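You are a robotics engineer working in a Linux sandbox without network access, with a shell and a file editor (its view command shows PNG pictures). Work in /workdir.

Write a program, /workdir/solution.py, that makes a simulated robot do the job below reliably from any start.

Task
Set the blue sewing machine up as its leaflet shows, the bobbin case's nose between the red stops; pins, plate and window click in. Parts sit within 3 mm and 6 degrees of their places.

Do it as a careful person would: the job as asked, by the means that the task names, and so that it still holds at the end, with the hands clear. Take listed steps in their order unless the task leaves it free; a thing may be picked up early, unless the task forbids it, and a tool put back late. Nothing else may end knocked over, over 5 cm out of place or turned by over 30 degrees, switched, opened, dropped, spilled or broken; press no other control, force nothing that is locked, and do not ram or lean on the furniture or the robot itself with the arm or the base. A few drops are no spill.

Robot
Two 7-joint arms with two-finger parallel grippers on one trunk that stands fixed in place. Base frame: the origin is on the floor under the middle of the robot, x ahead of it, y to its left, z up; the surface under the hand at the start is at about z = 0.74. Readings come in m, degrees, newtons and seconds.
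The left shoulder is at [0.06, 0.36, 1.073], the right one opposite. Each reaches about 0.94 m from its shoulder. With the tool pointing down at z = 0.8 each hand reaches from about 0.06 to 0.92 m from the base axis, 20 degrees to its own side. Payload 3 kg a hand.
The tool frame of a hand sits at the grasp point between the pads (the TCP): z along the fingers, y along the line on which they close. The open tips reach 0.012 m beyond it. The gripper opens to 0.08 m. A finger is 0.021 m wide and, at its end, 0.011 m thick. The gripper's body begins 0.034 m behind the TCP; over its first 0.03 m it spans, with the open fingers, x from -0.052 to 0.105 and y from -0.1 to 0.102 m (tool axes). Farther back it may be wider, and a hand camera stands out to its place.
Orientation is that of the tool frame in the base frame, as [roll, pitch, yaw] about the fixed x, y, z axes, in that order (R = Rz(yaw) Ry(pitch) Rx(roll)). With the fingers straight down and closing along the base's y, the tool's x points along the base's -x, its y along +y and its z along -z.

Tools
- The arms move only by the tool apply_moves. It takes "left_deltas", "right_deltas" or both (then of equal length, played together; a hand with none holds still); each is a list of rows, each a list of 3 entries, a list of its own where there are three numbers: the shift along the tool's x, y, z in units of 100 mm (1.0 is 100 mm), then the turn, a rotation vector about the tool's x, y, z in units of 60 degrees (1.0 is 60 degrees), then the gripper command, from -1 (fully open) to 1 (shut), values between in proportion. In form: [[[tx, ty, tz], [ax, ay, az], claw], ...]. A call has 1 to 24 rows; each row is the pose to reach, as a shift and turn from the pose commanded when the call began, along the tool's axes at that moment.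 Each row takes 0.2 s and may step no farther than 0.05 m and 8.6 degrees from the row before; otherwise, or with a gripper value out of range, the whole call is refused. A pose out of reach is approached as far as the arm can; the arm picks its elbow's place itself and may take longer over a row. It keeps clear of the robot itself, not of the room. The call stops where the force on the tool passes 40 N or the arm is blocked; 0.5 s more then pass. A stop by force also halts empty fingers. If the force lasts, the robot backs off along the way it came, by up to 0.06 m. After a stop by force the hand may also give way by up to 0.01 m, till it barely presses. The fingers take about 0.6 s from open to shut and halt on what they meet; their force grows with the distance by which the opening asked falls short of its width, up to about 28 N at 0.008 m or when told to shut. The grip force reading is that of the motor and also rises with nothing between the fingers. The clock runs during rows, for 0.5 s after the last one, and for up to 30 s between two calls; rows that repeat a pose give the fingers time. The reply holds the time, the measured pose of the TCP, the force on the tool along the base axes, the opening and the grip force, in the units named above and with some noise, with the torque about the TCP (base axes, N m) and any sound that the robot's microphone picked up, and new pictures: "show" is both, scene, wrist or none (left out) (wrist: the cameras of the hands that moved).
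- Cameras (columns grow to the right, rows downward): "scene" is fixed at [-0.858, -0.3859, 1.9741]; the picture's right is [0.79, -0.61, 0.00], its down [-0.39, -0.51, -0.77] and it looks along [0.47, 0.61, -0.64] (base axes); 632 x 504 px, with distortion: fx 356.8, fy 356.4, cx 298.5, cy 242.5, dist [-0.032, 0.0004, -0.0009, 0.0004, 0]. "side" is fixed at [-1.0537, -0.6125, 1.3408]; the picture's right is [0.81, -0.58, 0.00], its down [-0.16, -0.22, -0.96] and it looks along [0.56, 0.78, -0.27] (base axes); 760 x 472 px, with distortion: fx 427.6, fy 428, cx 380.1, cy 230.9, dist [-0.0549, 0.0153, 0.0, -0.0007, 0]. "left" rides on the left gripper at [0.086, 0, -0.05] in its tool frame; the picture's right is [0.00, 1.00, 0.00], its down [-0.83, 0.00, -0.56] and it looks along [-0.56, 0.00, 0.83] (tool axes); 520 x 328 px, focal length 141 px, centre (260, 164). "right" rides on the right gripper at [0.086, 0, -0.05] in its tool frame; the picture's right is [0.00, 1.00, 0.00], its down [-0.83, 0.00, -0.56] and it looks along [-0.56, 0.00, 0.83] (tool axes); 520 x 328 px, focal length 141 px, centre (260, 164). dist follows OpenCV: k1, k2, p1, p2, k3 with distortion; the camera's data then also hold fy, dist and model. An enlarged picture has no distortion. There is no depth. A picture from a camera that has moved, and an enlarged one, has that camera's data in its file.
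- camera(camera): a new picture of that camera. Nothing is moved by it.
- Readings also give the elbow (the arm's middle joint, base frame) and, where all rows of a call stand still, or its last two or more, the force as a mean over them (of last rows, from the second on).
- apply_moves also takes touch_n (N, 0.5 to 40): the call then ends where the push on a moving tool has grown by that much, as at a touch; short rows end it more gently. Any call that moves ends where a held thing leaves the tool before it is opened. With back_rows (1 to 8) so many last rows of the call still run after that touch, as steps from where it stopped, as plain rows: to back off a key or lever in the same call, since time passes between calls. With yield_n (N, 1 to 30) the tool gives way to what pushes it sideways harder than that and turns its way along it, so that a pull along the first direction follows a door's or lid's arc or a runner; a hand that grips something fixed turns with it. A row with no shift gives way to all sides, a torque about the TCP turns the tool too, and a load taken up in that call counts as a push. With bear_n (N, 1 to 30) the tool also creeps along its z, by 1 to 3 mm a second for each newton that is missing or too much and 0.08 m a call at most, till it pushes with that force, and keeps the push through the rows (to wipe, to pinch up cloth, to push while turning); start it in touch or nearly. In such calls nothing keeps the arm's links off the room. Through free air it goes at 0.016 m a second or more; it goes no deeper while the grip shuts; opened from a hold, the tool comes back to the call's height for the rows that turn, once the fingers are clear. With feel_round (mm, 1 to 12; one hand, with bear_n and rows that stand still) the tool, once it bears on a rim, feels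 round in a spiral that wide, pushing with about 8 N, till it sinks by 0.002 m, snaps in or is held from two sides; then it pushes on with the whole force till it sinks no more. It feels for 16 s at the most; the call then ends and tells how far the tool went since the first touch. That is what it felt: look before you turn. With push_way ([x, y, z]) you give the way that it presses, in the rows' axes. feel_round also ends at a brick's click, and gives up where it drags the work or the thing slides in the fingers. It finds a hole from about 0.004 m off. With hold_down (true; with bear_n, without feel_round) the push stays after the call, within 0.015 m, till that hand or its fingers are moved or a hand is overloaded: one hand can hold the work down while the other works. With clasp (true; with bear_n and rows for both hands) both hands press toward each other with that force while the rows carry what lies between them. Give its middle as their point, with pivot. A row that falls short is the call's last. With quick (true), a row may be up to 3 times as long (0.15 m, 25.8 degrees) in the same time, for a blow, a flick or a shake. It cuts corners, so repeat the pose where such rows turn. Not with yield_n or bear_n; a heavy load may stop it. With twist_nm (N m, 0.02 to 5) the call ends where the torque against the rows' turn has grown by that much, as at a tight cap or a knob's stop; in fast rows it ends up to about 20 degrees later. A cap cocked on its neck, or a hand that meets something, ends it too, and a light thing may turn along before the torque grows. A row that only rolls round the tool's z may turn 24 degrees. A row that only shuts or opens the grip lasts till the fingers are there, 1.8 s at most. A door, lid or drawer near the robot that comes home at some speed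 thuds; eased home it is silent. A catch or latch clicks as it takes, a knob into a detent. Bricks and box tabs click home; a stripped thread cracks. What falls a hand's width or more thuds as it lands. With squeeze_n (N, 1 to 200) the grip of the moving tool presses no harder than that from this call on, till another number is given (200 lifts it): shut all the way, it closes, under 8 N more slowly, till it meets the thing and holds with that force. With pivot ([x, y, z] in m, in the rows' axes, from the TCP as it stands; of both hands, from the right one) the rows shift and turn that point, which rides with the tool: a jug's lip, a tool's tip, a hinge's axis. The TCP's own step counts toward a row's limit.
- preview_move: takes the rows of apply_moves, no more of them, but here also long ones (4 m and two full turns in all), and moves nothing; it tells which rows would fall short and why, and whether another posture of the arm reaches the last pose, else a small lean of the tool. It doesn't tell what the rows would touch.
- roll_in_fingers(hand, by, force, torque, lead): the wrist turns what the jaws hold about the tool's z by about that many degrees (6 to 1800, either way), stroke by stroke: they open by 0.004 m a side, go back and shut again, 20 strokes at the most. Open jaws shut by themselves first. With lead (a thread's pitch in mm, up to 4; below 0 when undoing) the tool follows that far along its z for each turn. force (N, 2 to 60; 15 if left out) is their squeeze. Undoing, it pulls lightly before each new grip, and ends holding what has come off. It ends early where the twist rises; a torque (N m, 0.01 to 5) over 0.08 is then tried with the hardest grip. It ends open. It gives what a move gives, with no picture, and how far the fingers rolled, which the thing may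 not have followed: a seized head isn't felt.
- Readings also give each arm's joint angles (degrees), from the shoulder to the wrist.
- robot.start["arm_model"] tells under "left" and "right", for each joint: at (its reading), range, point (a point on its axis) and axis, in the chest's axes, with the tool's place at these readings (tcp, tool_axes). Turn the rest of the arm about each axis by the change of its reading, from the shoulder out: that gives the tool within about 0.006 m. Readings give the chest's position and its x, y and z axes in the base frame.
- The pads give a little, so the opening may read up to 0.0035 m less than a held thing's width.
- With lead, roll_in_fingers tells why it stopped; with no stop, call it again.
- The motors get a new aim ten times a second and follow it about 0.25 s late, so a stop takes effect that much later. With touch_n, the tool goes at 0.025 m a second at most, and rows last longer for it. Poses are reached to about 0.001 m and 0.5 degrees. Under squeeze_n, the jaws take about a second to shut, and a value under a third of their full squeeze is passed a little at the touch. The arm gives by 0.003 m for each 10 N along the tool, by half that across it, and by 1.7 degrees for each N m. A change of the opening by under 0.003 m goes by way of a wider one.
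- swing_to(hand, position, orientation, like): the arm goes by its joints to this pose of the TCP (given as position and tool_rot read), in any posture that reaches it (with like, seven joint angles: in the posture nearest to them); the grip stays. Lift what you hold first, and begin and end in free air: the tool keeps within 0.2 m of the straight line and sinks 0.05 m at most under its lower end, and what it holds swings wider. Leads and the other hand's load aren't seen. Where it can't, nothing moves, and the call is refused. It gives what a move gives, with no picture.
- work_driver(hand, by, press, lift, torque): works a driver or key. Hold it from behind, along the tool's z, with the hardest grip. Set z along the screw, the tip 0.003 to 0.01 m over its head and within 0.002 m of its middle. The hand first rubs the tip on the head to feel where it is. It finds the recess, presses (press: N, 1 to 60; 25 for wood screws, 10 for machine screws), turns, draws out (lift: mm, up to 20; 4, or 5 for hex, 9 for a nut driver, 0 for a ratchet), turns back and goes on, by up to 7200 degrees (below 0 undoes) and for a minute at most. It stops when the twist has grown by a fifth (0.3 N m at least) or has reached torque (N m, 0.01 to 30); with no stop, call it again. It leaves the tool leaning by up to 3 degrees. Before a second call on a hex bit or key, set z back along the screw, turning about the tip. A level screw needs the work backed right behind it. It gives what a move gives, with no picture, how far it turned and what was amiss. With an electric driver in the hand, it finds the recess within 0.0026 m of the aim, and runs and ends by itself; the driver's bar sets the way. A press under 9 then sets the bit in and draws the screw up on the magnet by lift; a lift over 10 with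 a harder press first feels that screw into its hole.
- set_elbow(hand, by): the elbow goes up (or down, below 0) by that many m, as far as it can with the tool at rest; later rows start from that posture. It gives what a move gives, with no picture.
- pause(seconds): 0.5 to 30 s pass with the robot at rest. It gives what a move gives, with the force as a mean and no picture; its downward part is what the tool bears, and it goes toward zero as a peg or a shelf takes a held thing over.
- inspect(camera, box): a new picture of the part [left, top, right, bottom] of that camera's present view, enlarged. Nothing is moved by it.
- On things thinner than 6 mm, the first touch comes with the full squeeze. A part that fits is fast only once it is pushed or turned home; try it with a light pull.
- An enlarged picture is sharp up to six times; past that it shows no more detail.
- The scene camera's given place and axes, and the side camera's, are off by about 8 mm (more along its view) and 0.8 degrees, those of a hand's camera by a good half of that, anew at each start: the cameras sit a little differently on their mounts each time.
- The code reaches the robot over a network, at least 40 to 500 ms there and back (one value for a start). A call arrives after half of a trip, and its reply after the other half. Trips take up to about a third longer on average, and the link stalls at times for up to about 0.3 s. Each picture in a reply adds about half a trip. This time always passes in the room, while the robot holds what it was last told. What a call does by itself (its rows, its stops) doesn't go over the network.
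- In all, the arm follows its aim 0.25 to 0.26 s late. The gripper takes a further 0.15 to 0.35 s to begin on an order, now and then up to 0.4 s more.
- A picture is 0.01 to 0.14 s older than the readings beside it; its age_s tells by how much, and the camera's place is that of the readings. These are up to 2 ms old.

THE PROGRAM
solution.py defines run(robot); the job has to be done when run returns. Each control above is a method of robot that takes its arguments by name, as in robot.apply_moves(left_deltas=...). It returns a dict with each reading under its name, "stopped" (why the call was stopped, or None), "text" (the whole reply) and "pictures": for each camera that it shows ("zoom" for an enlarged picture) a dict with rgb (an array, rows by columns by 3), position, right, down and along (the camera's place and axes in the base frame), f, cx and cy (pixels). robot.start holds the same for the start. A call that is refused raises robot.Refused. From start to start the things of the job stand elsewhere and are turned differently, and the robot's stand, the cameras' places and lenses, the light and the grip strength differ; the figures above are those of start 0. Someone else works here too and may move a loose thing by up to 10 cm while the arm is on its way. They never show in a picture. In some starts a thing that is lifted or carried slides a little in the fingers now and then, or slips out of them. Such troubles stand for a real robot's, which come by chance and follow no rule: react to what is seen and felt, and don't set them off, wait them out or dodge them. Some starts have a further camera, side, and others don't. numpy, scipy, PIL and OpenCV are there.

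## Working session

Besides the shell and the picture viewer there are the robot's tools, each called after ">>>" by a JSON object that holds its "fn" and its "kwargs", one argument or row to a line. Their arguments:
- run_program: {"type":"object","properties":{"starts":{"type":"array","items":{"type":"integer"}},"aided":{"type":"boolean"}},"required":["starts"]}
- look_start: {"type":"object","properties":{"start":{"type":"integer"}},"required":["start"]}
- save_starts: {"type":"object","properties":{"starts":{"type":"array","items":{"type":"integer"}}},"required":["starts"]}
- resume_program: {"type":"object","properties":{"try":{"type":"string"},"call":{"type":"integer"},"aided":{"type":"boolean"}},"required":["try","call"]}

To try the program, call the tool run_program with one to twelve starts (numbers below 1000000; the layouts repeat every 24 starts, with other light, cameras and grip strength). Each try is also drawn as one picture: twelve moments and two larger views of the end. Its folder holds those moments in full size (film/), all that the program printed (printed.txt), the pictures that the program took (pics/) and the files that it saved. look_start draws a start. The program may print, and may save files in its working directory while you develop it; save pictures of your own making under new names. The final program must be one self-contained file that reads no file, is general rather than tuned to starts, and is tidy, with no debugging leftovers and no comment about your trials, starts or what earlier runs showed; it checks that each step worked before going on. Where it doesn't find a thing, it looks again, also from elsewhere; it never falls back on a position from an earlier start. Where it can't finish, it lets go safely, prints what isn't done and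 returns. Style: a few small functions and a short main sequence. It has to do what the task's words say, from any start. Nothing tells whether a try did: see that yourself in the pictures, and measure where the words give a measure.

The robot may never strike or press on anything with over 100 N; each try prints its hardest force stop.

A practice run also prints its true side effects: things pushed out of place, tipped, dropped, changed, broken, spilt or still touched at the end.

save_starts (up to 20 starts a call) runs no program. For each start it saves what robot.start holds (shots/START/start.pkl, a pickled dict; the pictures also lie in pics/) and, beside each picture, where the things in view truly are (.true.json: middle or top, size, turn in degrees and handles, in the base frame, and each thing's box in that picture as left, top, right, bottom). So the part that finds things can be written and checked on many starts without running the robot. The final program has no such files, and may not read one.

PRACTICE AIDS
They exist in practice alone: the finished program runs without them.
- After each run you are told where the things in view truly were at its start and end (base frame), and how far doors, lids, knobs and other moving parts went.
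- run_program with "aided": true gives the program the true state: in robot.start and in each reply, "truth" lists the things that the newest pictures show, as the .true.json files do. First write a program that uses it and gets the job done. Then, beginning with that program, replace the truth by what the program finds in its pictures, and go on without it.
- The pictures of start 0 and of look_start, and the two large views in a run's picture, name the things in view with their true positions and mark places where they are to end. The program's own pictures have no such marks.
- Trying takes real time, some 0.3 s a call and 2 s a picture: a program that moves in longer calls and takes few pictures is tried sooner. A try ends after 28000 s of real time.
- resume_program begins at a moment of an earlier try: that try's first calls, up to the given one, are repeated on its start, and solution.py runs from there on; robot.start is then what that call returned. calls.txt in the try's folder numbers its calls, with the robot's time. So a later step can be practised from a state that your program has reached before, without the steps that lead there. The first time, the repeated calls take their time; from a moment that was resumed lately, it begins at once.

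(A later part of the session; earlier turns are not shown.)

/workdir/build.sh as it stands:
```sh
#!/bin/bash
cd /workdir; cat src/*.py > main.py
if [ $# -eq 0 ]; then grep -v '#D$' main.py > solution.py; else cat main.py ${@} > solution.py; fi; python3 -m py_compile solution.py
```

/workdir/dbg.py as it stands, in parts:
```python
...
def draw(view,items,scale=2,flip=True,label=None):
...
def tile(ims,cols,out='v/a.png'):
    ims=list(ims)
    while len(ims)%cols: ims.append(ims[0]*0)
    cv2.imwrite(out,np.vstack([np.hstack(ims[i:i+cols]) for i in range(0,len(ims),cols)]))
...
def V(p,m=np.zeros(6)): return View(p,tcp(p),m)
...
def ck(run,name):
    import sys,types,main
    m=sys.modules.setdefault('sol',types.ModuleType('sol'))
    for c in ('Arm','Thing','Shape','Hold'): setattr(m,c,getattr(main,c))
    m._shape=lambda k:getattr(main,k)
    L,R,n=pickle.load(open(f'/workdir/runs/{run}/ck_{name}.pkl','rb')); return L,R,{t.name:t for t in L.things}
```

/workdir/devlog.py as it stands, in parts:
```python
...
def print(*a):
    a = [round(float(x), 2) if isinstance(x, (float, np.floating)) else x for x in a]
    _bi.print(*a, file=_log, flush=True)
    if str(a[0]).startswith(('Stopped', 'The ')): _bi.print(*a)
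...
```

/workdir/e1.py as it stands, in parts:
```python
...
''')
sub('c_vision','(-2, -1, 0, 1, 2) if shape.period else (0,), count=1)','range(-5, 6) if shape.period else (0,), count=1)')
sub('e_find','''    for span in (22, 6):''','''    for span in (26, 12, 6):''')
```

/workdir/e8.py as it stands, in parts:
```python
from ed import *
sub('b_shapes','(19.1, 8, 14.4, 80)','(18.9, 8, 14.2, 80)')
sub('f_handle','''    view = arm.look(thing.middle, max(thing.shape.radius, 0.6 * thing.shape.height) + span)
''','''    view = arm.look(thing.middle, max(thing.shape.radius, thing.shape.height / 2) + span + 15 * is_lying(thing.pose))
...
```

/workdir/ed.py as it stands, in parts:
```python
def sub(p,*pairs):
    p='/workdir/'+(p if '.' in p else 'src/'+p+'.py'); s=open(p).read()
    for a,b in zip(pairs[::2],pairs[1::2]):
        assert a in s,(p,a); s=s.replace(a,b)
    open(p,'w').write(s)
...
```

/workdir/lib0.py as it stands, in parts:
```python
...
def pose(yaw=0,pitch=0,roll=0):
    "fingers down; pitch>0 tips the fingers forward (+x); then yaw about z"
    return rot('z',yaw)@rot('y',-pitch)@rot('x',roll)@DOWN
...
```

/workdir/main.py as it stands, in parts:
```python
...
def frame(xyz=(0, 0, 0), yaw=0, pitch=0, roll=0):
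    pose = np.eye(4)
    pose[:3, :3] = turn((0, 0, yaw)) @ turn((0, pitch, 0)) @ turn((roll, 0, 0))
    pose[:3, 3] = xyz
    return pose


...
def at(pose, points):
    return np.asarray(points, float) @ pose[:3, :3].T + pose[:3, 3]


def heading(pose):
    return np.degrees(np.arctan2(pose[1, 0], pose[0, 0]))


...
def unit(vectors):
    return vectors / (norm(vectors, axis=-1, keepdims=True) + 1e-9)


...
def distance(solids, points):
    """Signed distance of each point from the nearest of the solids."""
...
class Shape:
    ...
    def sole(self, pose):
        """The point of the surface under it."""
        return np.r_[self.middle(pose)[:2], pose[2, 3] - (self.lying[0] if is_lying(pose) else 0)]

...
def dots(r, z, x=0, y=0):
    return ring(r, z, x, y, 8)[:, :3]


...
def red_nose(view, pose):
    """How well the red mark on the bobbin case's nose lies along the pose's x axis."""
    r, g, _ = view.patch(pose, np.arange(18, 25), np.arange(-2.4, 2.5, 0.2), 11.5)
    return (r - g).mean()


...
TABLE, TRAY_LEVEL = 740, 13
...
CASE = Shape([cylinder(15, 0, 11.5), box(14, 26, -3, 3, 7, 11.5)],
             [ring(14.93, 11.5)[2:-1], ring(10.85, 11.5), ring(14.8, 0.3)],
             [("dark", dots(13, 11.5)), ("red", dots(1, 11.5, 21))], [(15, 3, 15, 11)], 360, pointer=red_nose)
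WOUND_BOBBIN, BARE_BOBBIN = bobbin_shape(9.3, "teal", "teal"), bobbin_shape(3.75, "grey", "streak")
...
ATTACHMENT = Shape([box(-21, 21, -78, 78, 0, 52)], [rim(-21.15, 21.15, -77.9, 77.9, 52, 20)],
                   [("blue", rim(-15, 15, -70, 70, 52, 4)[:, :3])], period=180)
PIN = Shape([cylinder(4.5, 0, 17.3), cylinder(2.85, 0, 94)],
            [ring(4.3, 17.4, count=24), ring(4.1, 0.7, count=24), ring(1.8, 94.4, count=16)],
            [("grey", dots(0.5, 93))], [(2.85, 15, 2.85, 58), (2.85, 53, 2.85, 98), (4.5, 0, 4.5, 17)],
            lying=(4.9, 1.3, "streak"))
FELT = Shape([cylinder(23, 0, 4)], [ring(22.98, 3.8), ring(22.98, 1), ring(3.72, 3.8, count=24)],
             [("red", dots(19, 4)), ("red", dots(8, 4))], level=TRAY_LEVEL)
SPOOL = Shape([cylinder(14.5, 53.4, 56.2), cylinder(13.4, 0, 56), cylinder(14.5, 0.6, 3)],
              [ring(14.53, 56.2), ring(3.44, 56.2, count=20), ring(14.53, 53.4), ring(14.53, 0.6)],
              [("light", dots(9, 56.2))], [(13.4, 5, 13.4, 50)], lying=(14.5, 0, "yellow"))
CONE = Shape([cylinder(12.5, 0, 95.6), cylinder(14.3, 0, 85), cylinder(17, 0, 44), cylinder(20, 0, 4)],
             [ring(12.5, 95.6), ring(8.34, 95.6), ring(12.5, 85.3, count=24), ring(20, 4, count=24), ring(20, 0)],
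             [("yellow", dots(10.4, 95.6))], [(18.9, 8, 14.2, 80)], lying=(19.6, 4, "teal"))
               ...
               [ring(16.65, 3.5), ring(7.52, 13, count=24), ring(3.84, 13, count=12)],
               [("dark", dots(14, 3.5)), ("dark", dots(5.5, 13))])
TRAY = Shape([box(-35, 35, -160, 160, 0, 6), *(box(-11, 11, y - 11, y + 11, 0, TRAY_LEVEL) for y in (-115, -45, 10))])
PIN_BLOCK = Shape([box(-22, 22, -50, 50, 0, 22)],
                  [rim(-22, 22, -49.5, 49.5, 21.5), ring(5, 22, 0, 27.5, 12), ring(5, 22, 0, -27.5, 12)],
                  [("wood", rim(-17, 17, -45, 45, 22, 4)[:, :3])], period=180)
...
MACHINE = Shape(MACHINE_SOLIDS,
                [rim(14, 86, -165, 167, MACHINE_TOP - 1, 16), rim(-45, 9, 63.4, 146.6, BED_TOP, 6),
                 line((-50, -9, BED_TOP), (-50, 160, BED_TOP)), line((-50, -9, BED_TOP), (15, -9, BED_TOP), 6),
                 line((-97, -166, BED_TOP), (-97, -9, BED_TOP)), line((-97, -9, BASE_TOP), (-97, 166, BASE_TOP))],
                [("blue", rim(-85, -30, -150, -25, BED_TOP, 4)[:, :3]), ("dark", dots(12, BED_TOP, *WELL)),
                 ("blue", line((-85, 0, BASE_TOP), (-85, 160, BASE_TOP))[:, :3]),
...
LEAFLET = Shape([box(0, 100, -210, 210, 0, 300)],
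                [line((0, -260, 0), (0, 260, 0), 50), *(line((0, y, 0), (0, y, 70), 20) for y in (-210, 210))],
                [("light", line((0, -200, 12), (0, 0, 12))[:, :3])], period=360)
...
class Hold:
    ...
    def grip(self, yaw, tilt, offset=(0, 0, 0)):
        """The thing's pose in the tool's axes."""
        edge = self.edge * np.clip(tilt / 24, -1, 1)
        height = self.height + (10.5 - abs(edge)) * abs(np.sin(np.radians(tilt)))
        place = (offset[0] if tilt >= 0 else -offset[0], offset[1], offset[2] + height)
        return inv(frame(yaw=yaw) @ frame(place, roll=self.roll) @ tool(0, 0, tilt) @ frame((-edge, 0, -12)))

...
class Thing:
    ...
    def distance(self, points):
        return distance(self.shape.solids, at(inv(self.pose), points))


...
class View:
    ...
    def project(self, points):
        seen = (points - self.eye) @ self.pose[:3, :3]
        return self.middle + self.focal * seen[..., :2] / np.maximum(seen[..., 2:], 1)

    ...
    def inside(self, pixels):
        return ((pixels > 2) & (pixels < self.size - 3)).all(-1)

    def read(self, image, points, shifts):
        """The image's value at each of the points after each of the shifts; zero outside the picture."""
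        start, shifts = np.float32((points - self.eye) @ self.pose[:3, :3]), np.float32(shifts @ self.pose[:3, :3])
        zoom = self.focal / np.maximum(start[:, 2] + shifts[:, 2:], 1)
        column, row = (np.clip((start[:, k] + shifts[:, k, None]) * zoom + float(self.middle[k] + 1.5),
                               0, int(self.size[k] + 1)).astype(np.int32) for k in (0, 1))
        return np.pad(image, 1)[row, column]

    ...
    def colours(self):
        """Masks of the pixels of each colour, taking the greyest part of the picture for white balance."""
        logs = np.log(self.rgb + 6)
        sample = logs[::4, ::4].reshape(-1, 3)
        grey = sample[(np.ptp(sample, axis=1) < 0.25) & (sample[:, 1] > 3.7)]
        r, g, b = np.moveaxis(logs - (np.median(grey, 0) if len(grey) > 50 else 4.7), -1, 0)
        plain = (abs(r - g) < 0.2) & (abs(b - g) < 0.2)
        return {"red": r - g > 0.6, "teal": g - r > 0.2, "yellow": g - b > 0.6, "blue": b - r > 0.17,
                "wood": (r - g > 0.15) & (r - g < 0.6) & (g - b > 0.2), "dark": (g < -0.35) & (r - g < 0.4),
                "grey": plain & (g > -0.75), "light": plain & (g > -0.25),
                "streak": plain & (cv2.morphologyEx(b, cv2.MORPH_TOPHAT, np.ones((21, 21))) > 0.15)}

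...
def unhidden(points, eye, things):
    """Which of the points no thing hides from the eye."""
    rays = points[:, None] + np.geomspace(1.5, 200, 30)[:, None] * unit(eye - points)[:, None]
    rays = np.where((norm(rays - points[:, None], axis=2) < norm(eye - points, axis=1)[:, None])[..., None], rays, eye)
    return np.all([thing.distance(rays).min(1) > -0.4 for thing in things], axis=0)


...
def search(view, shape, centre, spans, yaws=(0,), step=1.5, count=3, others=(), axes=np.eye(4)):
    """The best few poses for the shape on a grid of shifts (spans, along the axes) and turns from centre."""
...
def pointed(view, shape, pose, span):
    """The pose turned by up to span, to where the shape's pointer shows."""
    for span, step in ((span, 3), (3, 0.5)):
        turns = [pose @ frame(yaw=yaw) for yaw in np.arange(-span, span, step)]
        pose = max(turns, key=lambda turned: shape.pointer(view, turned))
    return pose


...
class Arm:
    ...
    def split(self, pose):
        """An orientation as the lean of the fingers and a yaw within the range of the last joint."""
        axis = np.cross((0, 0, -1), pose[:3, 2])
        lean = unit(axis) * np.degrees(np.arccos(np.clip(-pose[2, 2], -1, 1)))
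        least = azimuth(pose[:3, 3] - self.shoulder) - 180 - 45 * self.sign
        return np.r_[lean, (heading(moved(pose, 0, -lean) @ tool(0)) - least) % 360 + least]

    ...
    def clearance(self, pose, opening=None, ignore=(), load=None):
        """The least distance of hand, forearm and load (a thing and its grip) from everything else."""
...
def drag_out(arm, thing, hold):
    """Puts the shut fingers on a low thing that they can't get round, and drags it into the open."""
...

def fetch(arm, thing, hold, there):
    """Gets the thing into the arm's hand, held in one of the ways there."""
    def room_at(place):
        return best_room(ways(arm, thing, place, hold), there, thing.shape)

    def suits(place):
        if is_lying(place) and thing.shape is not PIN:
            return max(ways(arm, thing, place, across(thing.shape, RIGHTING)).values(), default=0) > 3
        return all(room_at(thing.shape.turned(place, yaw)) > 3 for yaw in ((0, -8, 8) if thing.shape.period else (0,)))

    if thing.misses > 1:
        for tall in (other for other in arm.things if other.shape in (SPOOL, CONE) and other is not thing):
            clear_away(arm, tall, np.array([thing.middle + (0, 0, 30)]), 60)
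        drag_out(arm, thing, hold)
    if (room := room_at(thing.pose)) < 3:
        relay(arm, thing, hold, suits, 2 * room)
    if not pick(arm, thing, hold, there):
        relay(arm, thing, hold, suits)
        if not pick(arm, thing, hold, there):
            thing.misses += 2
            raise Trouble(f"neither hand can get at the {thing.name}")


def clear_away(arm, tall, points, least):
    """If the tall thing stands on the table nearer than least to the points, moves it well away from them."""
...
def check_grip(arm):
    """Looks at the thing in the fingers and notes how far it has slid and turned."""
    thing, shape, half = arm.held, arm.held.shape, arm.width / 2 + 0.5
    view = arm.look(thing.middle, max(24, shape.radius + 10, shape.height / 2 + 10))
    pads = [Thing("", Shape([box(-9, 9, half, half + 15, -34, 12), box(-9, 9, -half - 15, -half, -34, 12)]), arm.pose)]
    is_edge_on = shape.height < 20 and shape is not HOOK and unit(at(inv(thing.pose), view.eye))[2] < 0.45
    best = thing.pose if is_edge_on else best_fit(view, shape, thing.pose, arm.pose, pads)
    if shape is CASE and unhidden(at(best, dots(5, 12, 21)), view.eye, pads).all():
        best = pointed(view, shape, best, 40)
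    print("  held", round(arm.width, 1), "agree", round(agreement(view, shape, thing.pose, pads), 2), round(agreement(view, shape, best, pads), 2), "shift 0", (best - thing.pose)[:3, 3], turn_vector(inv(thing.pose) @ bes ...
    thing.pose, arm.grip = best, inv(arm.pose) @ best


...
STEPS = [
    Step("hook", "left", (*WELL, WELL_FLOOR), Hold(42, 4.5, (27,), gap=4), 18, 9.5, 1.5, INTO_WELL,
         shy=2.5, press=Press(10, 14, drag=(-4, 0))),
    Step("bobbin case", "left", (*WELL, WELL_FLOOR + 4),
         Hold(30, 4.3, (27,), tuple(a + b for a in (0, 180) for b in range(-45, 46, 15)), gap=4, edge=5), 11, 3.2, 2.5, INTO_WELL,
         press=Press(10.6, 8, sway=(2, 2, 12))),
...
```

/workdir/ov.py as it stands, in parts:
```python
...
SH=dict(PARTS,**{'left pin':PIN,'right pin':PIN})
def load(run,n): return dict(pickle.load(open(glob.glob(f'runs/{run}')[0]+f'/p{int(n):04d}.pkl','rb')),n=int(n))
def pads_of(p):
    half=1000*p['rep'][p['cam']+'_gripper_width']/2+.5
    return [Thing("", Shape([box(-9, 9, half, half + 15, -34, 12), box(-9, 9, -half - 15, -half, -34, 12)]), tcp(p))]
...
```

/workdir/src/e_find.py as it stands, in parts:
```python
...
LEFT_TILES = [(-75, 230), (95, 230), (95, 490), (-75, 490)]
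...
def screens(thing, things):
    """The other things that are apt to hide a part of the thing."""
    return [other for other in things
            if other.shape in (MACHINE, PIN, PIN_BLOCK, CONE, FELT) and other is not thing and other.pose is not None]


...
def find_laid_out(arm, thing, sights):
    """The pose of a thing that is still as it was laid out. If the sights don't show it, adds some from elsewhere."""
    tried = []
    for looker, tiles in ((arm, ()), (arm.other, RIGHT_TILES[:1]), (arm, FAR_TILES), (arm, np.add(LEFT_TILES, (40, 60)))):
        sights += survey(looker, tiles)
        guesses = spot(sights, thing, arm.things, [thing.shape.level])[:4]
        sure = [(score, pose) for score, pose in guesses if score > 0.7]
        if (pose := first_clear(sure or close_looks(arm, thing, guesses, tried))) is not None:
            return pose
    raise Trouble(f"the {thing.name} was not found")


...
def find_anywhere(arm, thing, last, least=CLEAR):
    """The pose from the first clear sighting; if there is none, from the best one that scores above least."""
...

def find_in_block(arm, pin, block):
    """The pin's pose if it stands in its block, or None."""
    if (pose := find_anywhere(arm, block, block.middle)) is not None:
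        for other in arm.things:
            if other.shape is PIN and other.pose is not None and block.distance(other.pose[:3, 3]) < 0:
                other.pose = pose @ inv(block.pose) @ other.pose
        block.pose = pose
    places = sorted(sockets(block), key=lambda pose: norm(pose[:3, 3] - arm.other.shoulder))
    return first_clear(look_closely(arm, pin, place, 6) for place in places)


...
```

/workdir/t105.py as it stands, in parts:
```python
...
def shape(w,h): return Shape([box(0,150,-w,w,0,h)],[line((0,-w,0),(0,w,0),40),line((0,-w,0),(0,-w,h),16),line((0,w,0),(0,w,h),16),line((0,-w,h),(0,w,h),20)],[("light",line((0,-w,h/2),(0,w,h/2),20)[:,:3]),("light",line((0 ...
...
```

```bash
cd /workdir && awk '/== bobbin case/,/== wound/' runs/070_start198/log.txt | grep -E "stopped|leant" | cut -c1-90 | head -12; cat > t114.py <<'E'
from ov import *
L,R,T=ck('070_start198','bobbincase'); L2,R2,T2=ck('070_start198','spool'); M=T['machine'].pose
for n in (89,129,169,209):
    p=load('070_start198',n); T['bobbin case'].pose=p['things']['bobbin case']; c=T['bobbin case']
    hand=c.pose@inv(STEPS[1].hold.grip(0,27))
    old=T['spool'].pose
    for sp in (old,M@frame((-79,236,0))):
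        T['spool'].pose=sp
        gaps={t.name:round(L.clearance(hand,38,[o for o in L.things if o is not t]),1) for t in L.things if t is not c}
        print(n,at(inv(M),sp[:3,3]).round(),L.split(hand).round(),{k:float(v) for k,v in gaps.items() if v<20})
    T['spool'].pose=old
E
python3 t114.py; python3 ov.py 070_217:99 070_217:160 070_217:341 070_217:123:case
```

```text
   [92] stopped in row 5 (left hand): touch
   [107] stopped in row 4 (left hand): touch
   [118] stopped in row 5 (left hand): touch
   [132] stopped in row 5 (left hand): touch
   [147] stopped in row 5 (left hand): touch
   [158] stopped in row 6 (left hand): touch
   [172] stopped in row 5 (left hand): touch
   [187] stopped in row 5 (left hand): touch
   [198] stopped in row 6 (left hand): touch
   [226] stopped in row 10 (left hand): touch
89 [-61. 208.   0.] [ 18. -20.   0.  42.] {'machine': 17.1, 'leaflet': 17.1, 'plate': 17.1, 'left felt': 17.1, 'right felt': 17.1, 'tray': 17.1, 'cone': 17.1, 'spool': 17.1, 'window': 17.1, 'hook': 17.1, 'spool holder': 17.1, 'attachment': 17.1, 'wound bobbin': 17.1, 'pin block': 17.1, 'bare bobbin': 17.1, 'right pin': 17.1, 'left pin': 17.1}
89 [-79. 236.   0.] [ 18. -20.   0.  42.] {'machine': 17.1, 'leaflet': 17.1, 'plate': 17.1, 'left felt': 17.1, 'right felt': 17.1, 'tray': 17.1, 'cone': 17.1, 'spool': 1.9, 'window': 17.1, 'hook': 17.1, 'spool holder': 17.1, 'attachment': 17.1, 'wound bobbin': 17.1, 'pin block': 17.1, 'bare bobbin': 17.1, 'right pin': 17.1, 'left pin': 17.1}
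129 [-61. 208.   0.] [ 18. -20.   0.  41.] {'machine': 17.1, 'leaflet': 17.1, 'plate': 17.1, 'left felt': 17.1, 'right felt': 17.1, 'tray': 17.1, 'cone': 17.1, 'spool': 17.1, 'window': 17.1, 'hook': 17.1, 'spool holder': 17.1, 'attachment': 17.1, 'wound bobbin': 17.1, 'pin block': 17.1, 'bare bobbin': 17.1, 'right pin': 17.1, 'left pin': 17.1}
129 [-79. 236.   0.] [ 18. -20.   0.  41.] {'machine': 17.1, 'leaflet': 17.1, 'plate': 17.1, 'left felt': 17.1, 'right felt': 17.1, 'tray': 17.1, 'cone': 17.1, 'spool': 2.3, 'window': 17.1, 'hook': 17.1, 'spool holder': 17.1, 'attachment': 17.1, 'wound bobbin': 17.1, 'pin block': 17.1, 'bare bobbin': 17.1, 'right pin': 17.1, 'left pin': 17.1}
169 [-61. 208.   0.] [ 18. -21.   0.  41.] {'machine': 17.1, 'leaflet': 17.1, 'plate': 17.1, 'left felt': 17.1, 'right felt': 17.1, 'tray': 16.8, 'cone': 17.1, 'spool': 17.1, 'window': 17.1, 'hook': 17.1, 'spool holder': 17.1, 'attachment': 17.1, 'wound bobbin': 14.2, 'pin block': 17.1, 'bare bobbin': 17.1, 'right pin': 17.1, 'left pin': 17.1}
169 [-79. 236.   0.] [ 18. -21.   0.  41.] {'machine': 17.1, 'leaflet': 17.1, 'plate': 17.1, 'left felt': 17.1, 'right felt': 17.1, 'tray': 16.8, 'cone': 17.1, 'spool': 7.5, 'window': 17.1, 'hook': 17.1, 'spool holder': 17.1, 'attachment': 17.1, 'wound bobbin': 14.2, 'pin block': 17.1, 'bare bobbin': 17.1, 'right pin': 17.1, 'left pin': 17.1}
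209 [-61. 208.   0.] [ 17. -21.   0.  40.] {'machine': 17.1, 'leaflet': 17.1, 'plate': 17.1, 'left felt': 17.1, 'right felt': 17.1, 'tray': 17.1, 'cone': 17.1, 'spool': 17.1, 'window': 17.1, 'hook': 17.1, 'spool holder': 17.1, 'attachment': 17.1, 'wound bobbin': 7.0, 'pin block': 17.1, 'bare bobbin': 17.1, 'right pin': 17.1, 'left pin': 17.1}
209 [-79. 236.   0.] [ 17. -21.   0.  40.] {'machine': 17.1, 'leaflet': 17.1, 'plate': 17.1, 'left felt': 17.1, 'right felt': 17.1, 'tray': 17.1, 'cone': 17.1, 'spool': 17.1, 'window': 17.1, 'hook': 17.1, 'spool holder': 17.1, 'attachment': 17.1, 'wound bobbin': 7.0, 'pin block': 17.1, 'bare bobbin': 17.1, 'right pin': 17.1, 'left pin': 17.1}
```

View /workdir/v/a.png

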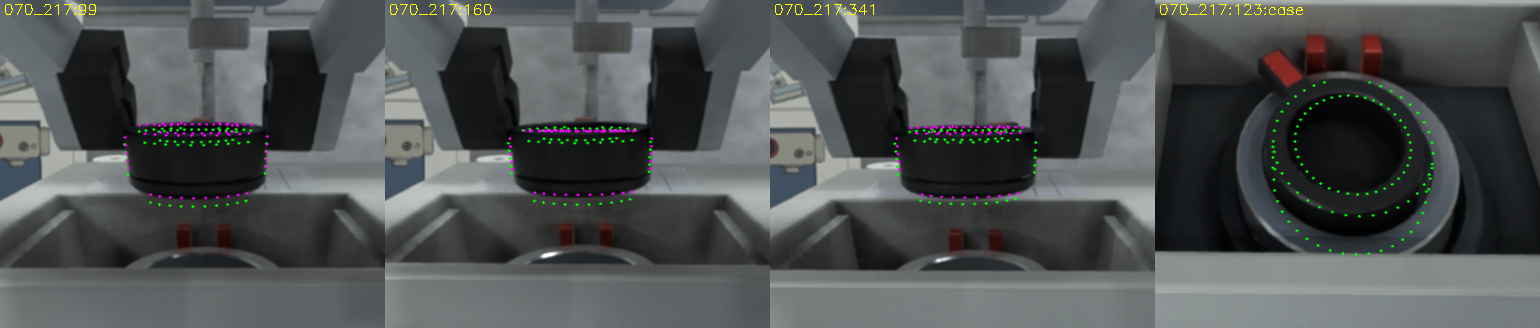

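```bash
cd /workdir && cat > t115.py <<'E'
from ov import *
ims=[]
for n in (98,178,203):
    p=load('070_start198',n); v=V(p,p['mount'])
    ims.append(draw(v,[(SH[k],q) for k,q in p['things'].items() if k in SH and q is not None and v.inside(v.project(q[:3,3]))],1,label=str(n)))
tile(ims,3)
import re
rows=[]
for d in sorted(glob.glob('runs/0[5-9]*_start*')):
    try: log=open(d+'/log.txt').read()
    except Exception: continue
    m=re.search(r'== bobbin case(.*?)== wound',log,re.S)
    if not m: continue
    for n in re.findall(r'\[(\d+)\] pic\n  held',m.group(1)):
        try: p=load(d[5:],n)
        except Exception: continue
        if p['held']!='bobbin case': continue
        v=V(p,p['mount']); pose=p['things']['bobbin case']; b=pointed(v,CASE,pose,40)
        if unhidden(at(pose, dots(5, 12, 21)), v.eye, pads_of(p)).all():
            rows.append((round(float(red_nose(v,b)),2),round(heading(inv(pose)@b)),round(float(unit(at(inv(pose),v.eye))[2]),2)))
print(*[f'{a}:{b}@{c}' for a,b,c in sorted(rows)])
E
python3 t115.py
```

```text
-0.04:-21@0.23 -0.03:-16@0.22 -0.01:-16@0.2 -0.0:1@0.27 0.01:-6@0.3 0.03:-1@0.26 0.04:-1@0.21 0.06:-2@0.29 0.06:0@0.23 0.07:-1@0.24 0.08:0@0.29 0.08:9@0.31 0.1:1@0.22 0.11:-2@0.25 0.12:0@0.24 0.12:1@0.27 0.13:-2@0.26 0.13:0@0.2 0.13:0@0.24 0.14:-1@0.24 0.14:-1@0.25 0.14:1@0.23 0.15:-1@0.22 0.15:0@0.3 0.16:0@0.26 0.16:2@0.22 0.18:-2@0.23 0.18:-1@0.26 0.19:0@0.23 0.19:0@0.28 0.2:-1@0.27 0.21:0@0.24 0.22:0@0.25 0.22:1@0.24 0.22:2@0.23 0.23:0@0.27 0.23:4@0.21 0.24:-2@0.23 0.24:-1@0.28 0.24:0@0.25 0.26:0@0.29 0.26:0@0.29 0.27:1@0.26 0.27:2@0.21 0.27:8@0.36 0.28:-1@0.28 0.28:0@0.29 0.28:1@0.29 0.29:0@0.2 0.29:1@0.23 0.29:1@0.26 0.29:2@0.19 0.3:0@0.29 0.31:1@0.24 0.32:0@0.25 0.35:0@0.29 0.36:-1@0.24 0.36:0@0.27 0.37:-4@0.26 0.39:-1@0.44 0.4:0@0.3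 0.4:1@0.6 0.42:1@0.61 0.45:-1@0.31 0.46:0@0.64 0.55:-2@0.59 0.58:2@0.57 0.6:0@0.98 0.61:0@0.99 0.62:-1@0.99 0.65:-3@0.58 0.67:0@0.64 0.68:-2@0.98 0.69:-1@0.62 0.7:0@0.98 0.72:11@0.77 0.73:2@0.88 0.73:3@0.62 0.76:-1@0.89 0.76:0@0.9 0.79:0@0.81
```

View /workdir/v/a.png

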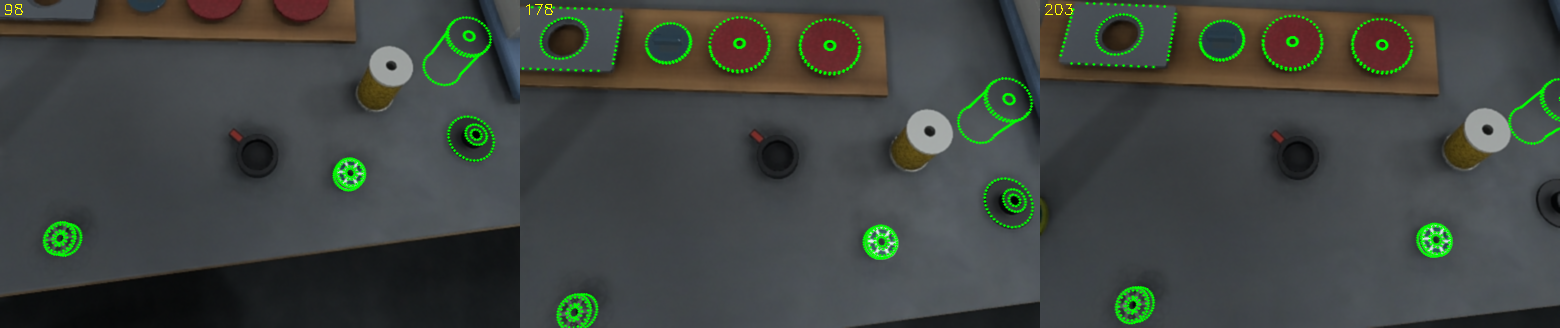

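```bash
cd /workdir && python3 - <<'E'
from ed import *
sub('b_shapes','[("dark", dots(13, 11.5)), ("red"','[("dim", dots(13, 11.5)), ("red"','[("dark", dots(14, 3.5)), ("dark", dots(5.5, 13))]','[("dim", dots(14, 3.5)), ("dim", dots(5.5, 13))]')
sub('c_vision','"teal": g - r > 0.2','"teal": g - r > 0.14','''                "grey": plain & (g > -0.75), "light"''','''                "dim": (g < 0) & (r - g < 0.4), "grey": plain & (g > -0.75), "light"''')
sub('e_find','np.add(LEFT_TILES, (40, 60))','np.add(LEFT_TILES, (-30, 70))',
'''    return [other for other in things
            if other.shape in (MACHINE, PIN, PIN_BLOCK, CONE, FELT) and other is not thing and other.pose is not None]''',
'''    return [other for other in things if other is not thing and other.pose is not None
            and other.shape in (MACHINE, LEAFLET, PIN, PIN_BLOCK, CONE, FELT)]''',
'''    if (pose := find_anywhere(arm, block, block.middle)) is not None:
        for other in arm.things:
            if other.shape is PIN and other.pose is not None and block.distance(other.pose[:3, 3]) < 0:
                other.pose = pose @ inv(block.pose) @ other.pose
        block.pose = pose
    places''','''    find_block(arm, block)
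    places''',
'''def find_in_block(''','''def find_block(arm, block):
    """Notes where the block is now, with the pins that stand in it."""
    if (pose := find_anywhere(arm, block, block.middle)) is not None:
        for pin in arm.things:
            if pin.shape is PIN and pin.pose is not None and block.distance(pin.pose[:3, 3]) < 0:
                pin.pose = pose @ inv(block.pose) @ pin.pose
        block.pose = pose


def find_in_block(''')
open('src/e_find.py','a').write('''def has_moved(arm, thing):
    """Finds the thing anew, and tells whether it stands elsewhere than noted."""
    last = thing.middle
    with suppress(Trouble):
        (find_block if thing.shape is PIN_BLOCK else find_again)(arm, thing)
    return norm(thing.middle - last) > 8


''')
sub('f_handle','''    if thing.misses > 1:
        for tall in (other for other in arm.things if other.shape in (SPOOL, CONE) and other is not thing):
            clear_away(arm, tall, np.array([thing.middle + (0, 0, 30)]), 60)
        drag_out(arm, thing, hold)
''','''    if thing.misses > 1:
        make_room(arm, thing, hold)
''','''def fetch(''','''def make_room(arm, thing, hold):
    """Looks whether something tall has come near the thing. If not, gets the thing and the tall ones apart."""
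    talls = [other for other in arm.things if other.shape in (SPOOL, CONE, ATTACHMENT, PIN_BLOCK) and other is not thing
             and other.shape.sole(other.pose)[2] < TABLE + 15 and other.distance(thing.middle) < 240]
    if not any([has_moved(arm, tall) for tall in talls]):
        for tall in (tall for tall in talls if tall.shape in (SPOOL, CONE)):
            clear_away(arm, tall, np.array([thing.middle + (0, 0, 30)]), 60)
        drag_out(arm, thing, hold)


def fetch(''',
'''    if shape is CASE and unhidden(at(best, dots(5, 12, 21)), view.eye, pads).all():
        best = pointed(view, shape, best, 40)
''','''    if shape is CASE and unhidden(at(best, dots(5, 12, 21)), view.eye, pads).all():
        turned = pointed(view, shape, best, 40)
        best = turned if red_nose(view, turned) > 0.1 else best
''')
E
tail -22 src/e_find.py | head -14; ./build.sh devlog.py d1.py; cat t72.py
```

```text
        thing.pose = find_at_seat(arm, thing)
    block = next(other for other in arm.things if other.shape is PIN_BLOCK)
    if thing.pose is None and shape is PIN and block.distance(last[:3, 3]) < 45 and not is_lying(last):
        thing.pose = find_in_block(arm, thing, block)
    if thing.pose is None:
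        for felt in (other for other in arm.things if shape is PIN and other.shape is FELT):
            find_again(arm, felt)       # A falling pin is apt to tip a felt over itself.
        thing.pose = find_anywhere(arm, thing, shape.middle(last), CLEAR if was_at_seat else 0.5)
    if thing.pose is None:
        thing.pose = thing.seat if was_at_seat else last
        if not was_at_seat:
            raise Trouble(f"the {thing.name} was not found")


"offline find_all on recorded surveys"
from sim import *
import sys,re,time
from multiprocessing import Pool
REN={'case':'bobbin case','wound':'wound bobbin','bare':'bare bobbin','holder':'spool holder','felt':'left felt','felt2':'right felt','block':'pin block'}
main.print=lambda *a:None
def one(d):
    k=int(d.split('start')[1])%24; P=pics(d); 
    try: L,R,T=ck(d.split('/')[1],'hook'); mount=L.mount; M=T['machine'].pose
    except Exception:
        l=[x for x in open(d+'/log.txt') if x.startswith('left ')][0]; mount=np.array([float(x) for x in re.findall(r'-?\d+\.?\d*',l)[1:7]]); M=[p for p in P if p['cam']=='left'][0]['things']['machine']
    sv=[p for p in P if p['cam']=='left'][:4]; sights=[(V(p,mount),at(M,(*t,0))) for p,t in zip(sv,LEFT_TILES)]
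    A,_,TT=world(k); true={REN.get(n,n):t for n,t in TT.items()}
    A.things[2:]=[]; A.things[0].pose=A.things[1].pose=M; sc={}
    def flo(arm,thing,sights):
        g=spot(sights,thing,arm.things,[thing.shape.level]); 
        if not g: sc[thing.name]=(0,0); return true[thing.name].pose
        far=[s for s,p in g if norm((p-g[0][1])[:2,3])>12]; sc[thing.name]=(g[0][0],max(far,default=0)); return g[0][1]
    main.find_laid_out=flo
    parts={n:Thing(n,s) for n,s in PARTS.items()}
    felt,_,plate=main.find_all(A,list(parts.values())[:3],sights)
    side=np.sign(at(inv(plate.pose),felt.middle)[1]); A.things.append(Thing("tray",TRAY,plate.pose@frame(yaw=90+90*side)@frame((0,-90,-TRAY_LEVEL))))
    main.find_all(A,list(parts.values())[3:],sights); o=d[5:]+f' L{k}'
    for n,t in parts.items():
        e=min(norm((t.middle-u.middle)[:2]) for u in true.values() if u.shape is t.shape)
        if e>12 or sc[n][0]<.7 or (sc[n][0]-sc[n][1]<.1 and 'felt' not in n): o+=f' | {n} {"WRONG " if e>12 else ""}e{e:.0f} {sc[n][0]:.2f}/{sc[n][1]:.2f}'
    return o
if __name__=='__main__':
    ds=[d for a in sys.argv[1:] for d in sorted(glob.glob(f'runs/{a}*')) if 'start95' not in d]
    with Pool(2) as P:
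        for r in P.imap(one,ds): print(r,flush=True)
```

```bash
cd /workdir && sed -i "s/A.things\[0\].pose=A.things\[1\].pose=M;/A.things[0].pose=M; main.survey=lambda *a:[]; A.things[1].pose=lf(A,sights,M);/" t72.py && sed -i "s/^def one(d):/def lf(A,s,M):\n    try: return main.find_leaflet(A,list(s))\n    except Trouble: return M@frame((230,400,5),0,30)\ndef one(d):/" t72.py && time timeout 570 python3 t72.py 070 068 066 065 060 058 2>&1 | grep -E "\||Error|Trace" | cut -c1-190
```

```text
070_start205 L13 | wound bobbin e1 0.63/0.00 | bare bobbin e1 0.64/0.00
070_start228 L12 | spool e1 0.69/0.00
068_start196 L4 | wound bobbin e1 0.69/0.00 | bare bobbin e1 0.68/0.00
068_start210 L18 | wound bobbin e0 0.69/0.00
066_start179 L11 | bare bobbin e1 0.65/0.00
066_start180 L12 | wound bobbin e0 0.70/0.00 | spool e0 0.70/0.00
066_start181 L13 | wound bobbin e1 0.69/0.00
066_start182 L14 | bare bobbin e1 0.66/0.00
066_start183 L15 | wound bobbin e1 0.67/0.00
066_start184 L16 | bare bobbin e0 0.67/0.00
066_start187 L19 | wound bobbin e0 0.62/0.00
real	9m30.016s
user	0m0.492s
sys	0m0.057s
```

```bash
cd /workdir; ls; wc -l src/*.py; cat build.sh; cat sm.sh; cat lg.sh; ls runs | tail -12
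```

```text
__pycache__
a0.txt
a1.txt
build.sh
cal0.py
cal1.py
ck
d1.py
d2.py
d3.py
dbg.py
devlog.py
dr.sh
drop.py
e1.py
e2.py
e3.py
e4.py
e5.py
e6.py
e7.py
e8.py
ed.py
f.out
fake.out
fake.py
lay.py
layouts.pkl
leaflets.pkl
lg.sh
lib0.py
m1.py
m2.py
m3.py
m4.py
m5.py
mL0.npy
mR0.npy
main.py
mounts010.pkl
ov.py
peek.py
pics
probe.py
r157.py
r193.py
reg.py
runs
sheet.py
shots
show.py
sim.py
sm.sh
solution.py
src
src_037
src_044
src_047
src_055
src_060
src_064
src_068
start0
t1.py
t10.py
t100.py
t101.py
t102.py
t103.py
t104.py
t105.py
t106.py
t107.py
t108.py
t109.py
t11.py
t110.py
t111.py
t112.py
t113.py
t114.py
t115.py
t12.py
t13.py
t14.pkl
t14.py
t15.py
t16.py
t17.py
t18.py
t19.py
t2.py
t20.py
t21.py
t22.py
t23.py
t24.py
t25.py
t26.py
t27.py
t28.py
t29.py
t3.py
t30.py
t31.py
t32.py
t33.py
t4.py
t40.py
t41.py
t42.py
t43.py
t44.py
t45.py
t46.py
t47.py
t48.py
t49.py
t5.py
t50.py
t51.py
t52.py
t53.py
t54.py
t55.py
t56.py
t57.py
t58.py
t59.py
t6.py
t60.py
t61.py
t62.py
t63.py
t64.py
t65.py
t66.py
t67.py
t68.py
t69.py
t7.py
t70.py
t71.py
t72.py
t73.py
t74.py
t75.py
t76.py
t8.py
t80.py
t81.py
t82.py
t83.py
t84.py
t85.py
t86.py
t87.py
t88.py
t89.py
t9.py
t90.py
t91.py
t92.py
t93.pkl
t93.py
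t94.py
t95.py
t96.py
t97.py
t98.py
t99.py
tab.py
v
vis0.py
wedge.py
  124 src/a_geo.py
  203 src/b_shapes.py
  222 src/c_vision.py
  264 src/d_arm.py
  328 src/e_find.py
  513 src/f_handle.py
  103 src/g_steps.py
   81 src/h_main.py
 1838 total
#!/bin/bash
cd /workdir; cat src/*.py > main.py
if [ $# -eq 0 ]; then grep -v '#D$' main.py > solution.py; else cat main.py ${@} > solution.py; fi; python3 -m py_compile solution.py
#!/bin/bash
# sm.sh run : one line per step
python3 - "$@" <<'P'
import sys,re,glob
for d in sorted(glob.glob(f'/workdir/runs/{sys.argv[1]}*'),key=lambda d:int(d.split('start')[1])):
    print('--',d.split('/')[-1])
    t=open(d+'/log.txt').read()
    for part in re.split(r'^== ',t,flags=re.M)[1:]:
        L=part.split('\n'); name=L[0].split(':')[0]; call=re.search(r'call (\d+), clock (\d+)',L[0]); o=f'{name[-9:]:9s} {call[1]:>3s} '
        for l in L[1:]:
            n=[round(float(x),1) for x in re.findall(r'-?\d+\.?\d*',l)]
            if l.startswith('  measure'): o+=f'm{np3(n)} ' if 0 else f'm({n[0]:g},{n[1]:g},{n[2]:g};{n[3]:g};{l.split()[-1]}) '
            elif l.startswith('  held'): o+=f'h({n[1]:g}>{n[2]:g};{n[4]:g},{n[5]:g},{n[6]:g}) '
            elif l.startswith('  lowered'): o+=f'L({n[0]:g},{n[1]:g},{n[2]:g}) '
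            elif l.startswith('  pressed'): o+=f'P({n[2]:g}) '
            elif l.startswith('  put down'): o+='PUT '
            elif l.startswith(('Trying','Stopped')): o+='!!'+l.split(': ',1)[1][:60]+' '
            elif l.startswith('spot'): o+='s'+' '.join(l.split()[-4:])+' '
            if 'heard' in l: o+=l.split('heard: ')[1].split(' /')[0].upper()+' '
            if 'N' in l and 'passed' in l: o+='FORCE '
        print(o)
P
#!/bin/bash
# lg.sh run from [to] : part of a log without the noise
awk -v a="== $2" -v b="== ${3:-zzzz}" 'index($0,a)==1{p=1} index($0,b)==1{p=0} p' runs/$1/log.txt | grep -v -E "^ +\[[0-9]+\] (stopped in row [0-9]+ \([a-z]+ hand\): touch)$" | awk '/^ +\[[0-9]+\] pic$/{printf "%s", $1; next} {print}' | cut -c1-${W:-170}
068_start208
068_start209
068_start210
069_start193
070_start198
070_start200
070_start205
070_start213
070_start215
070_start217
070_start228
070_start233
```

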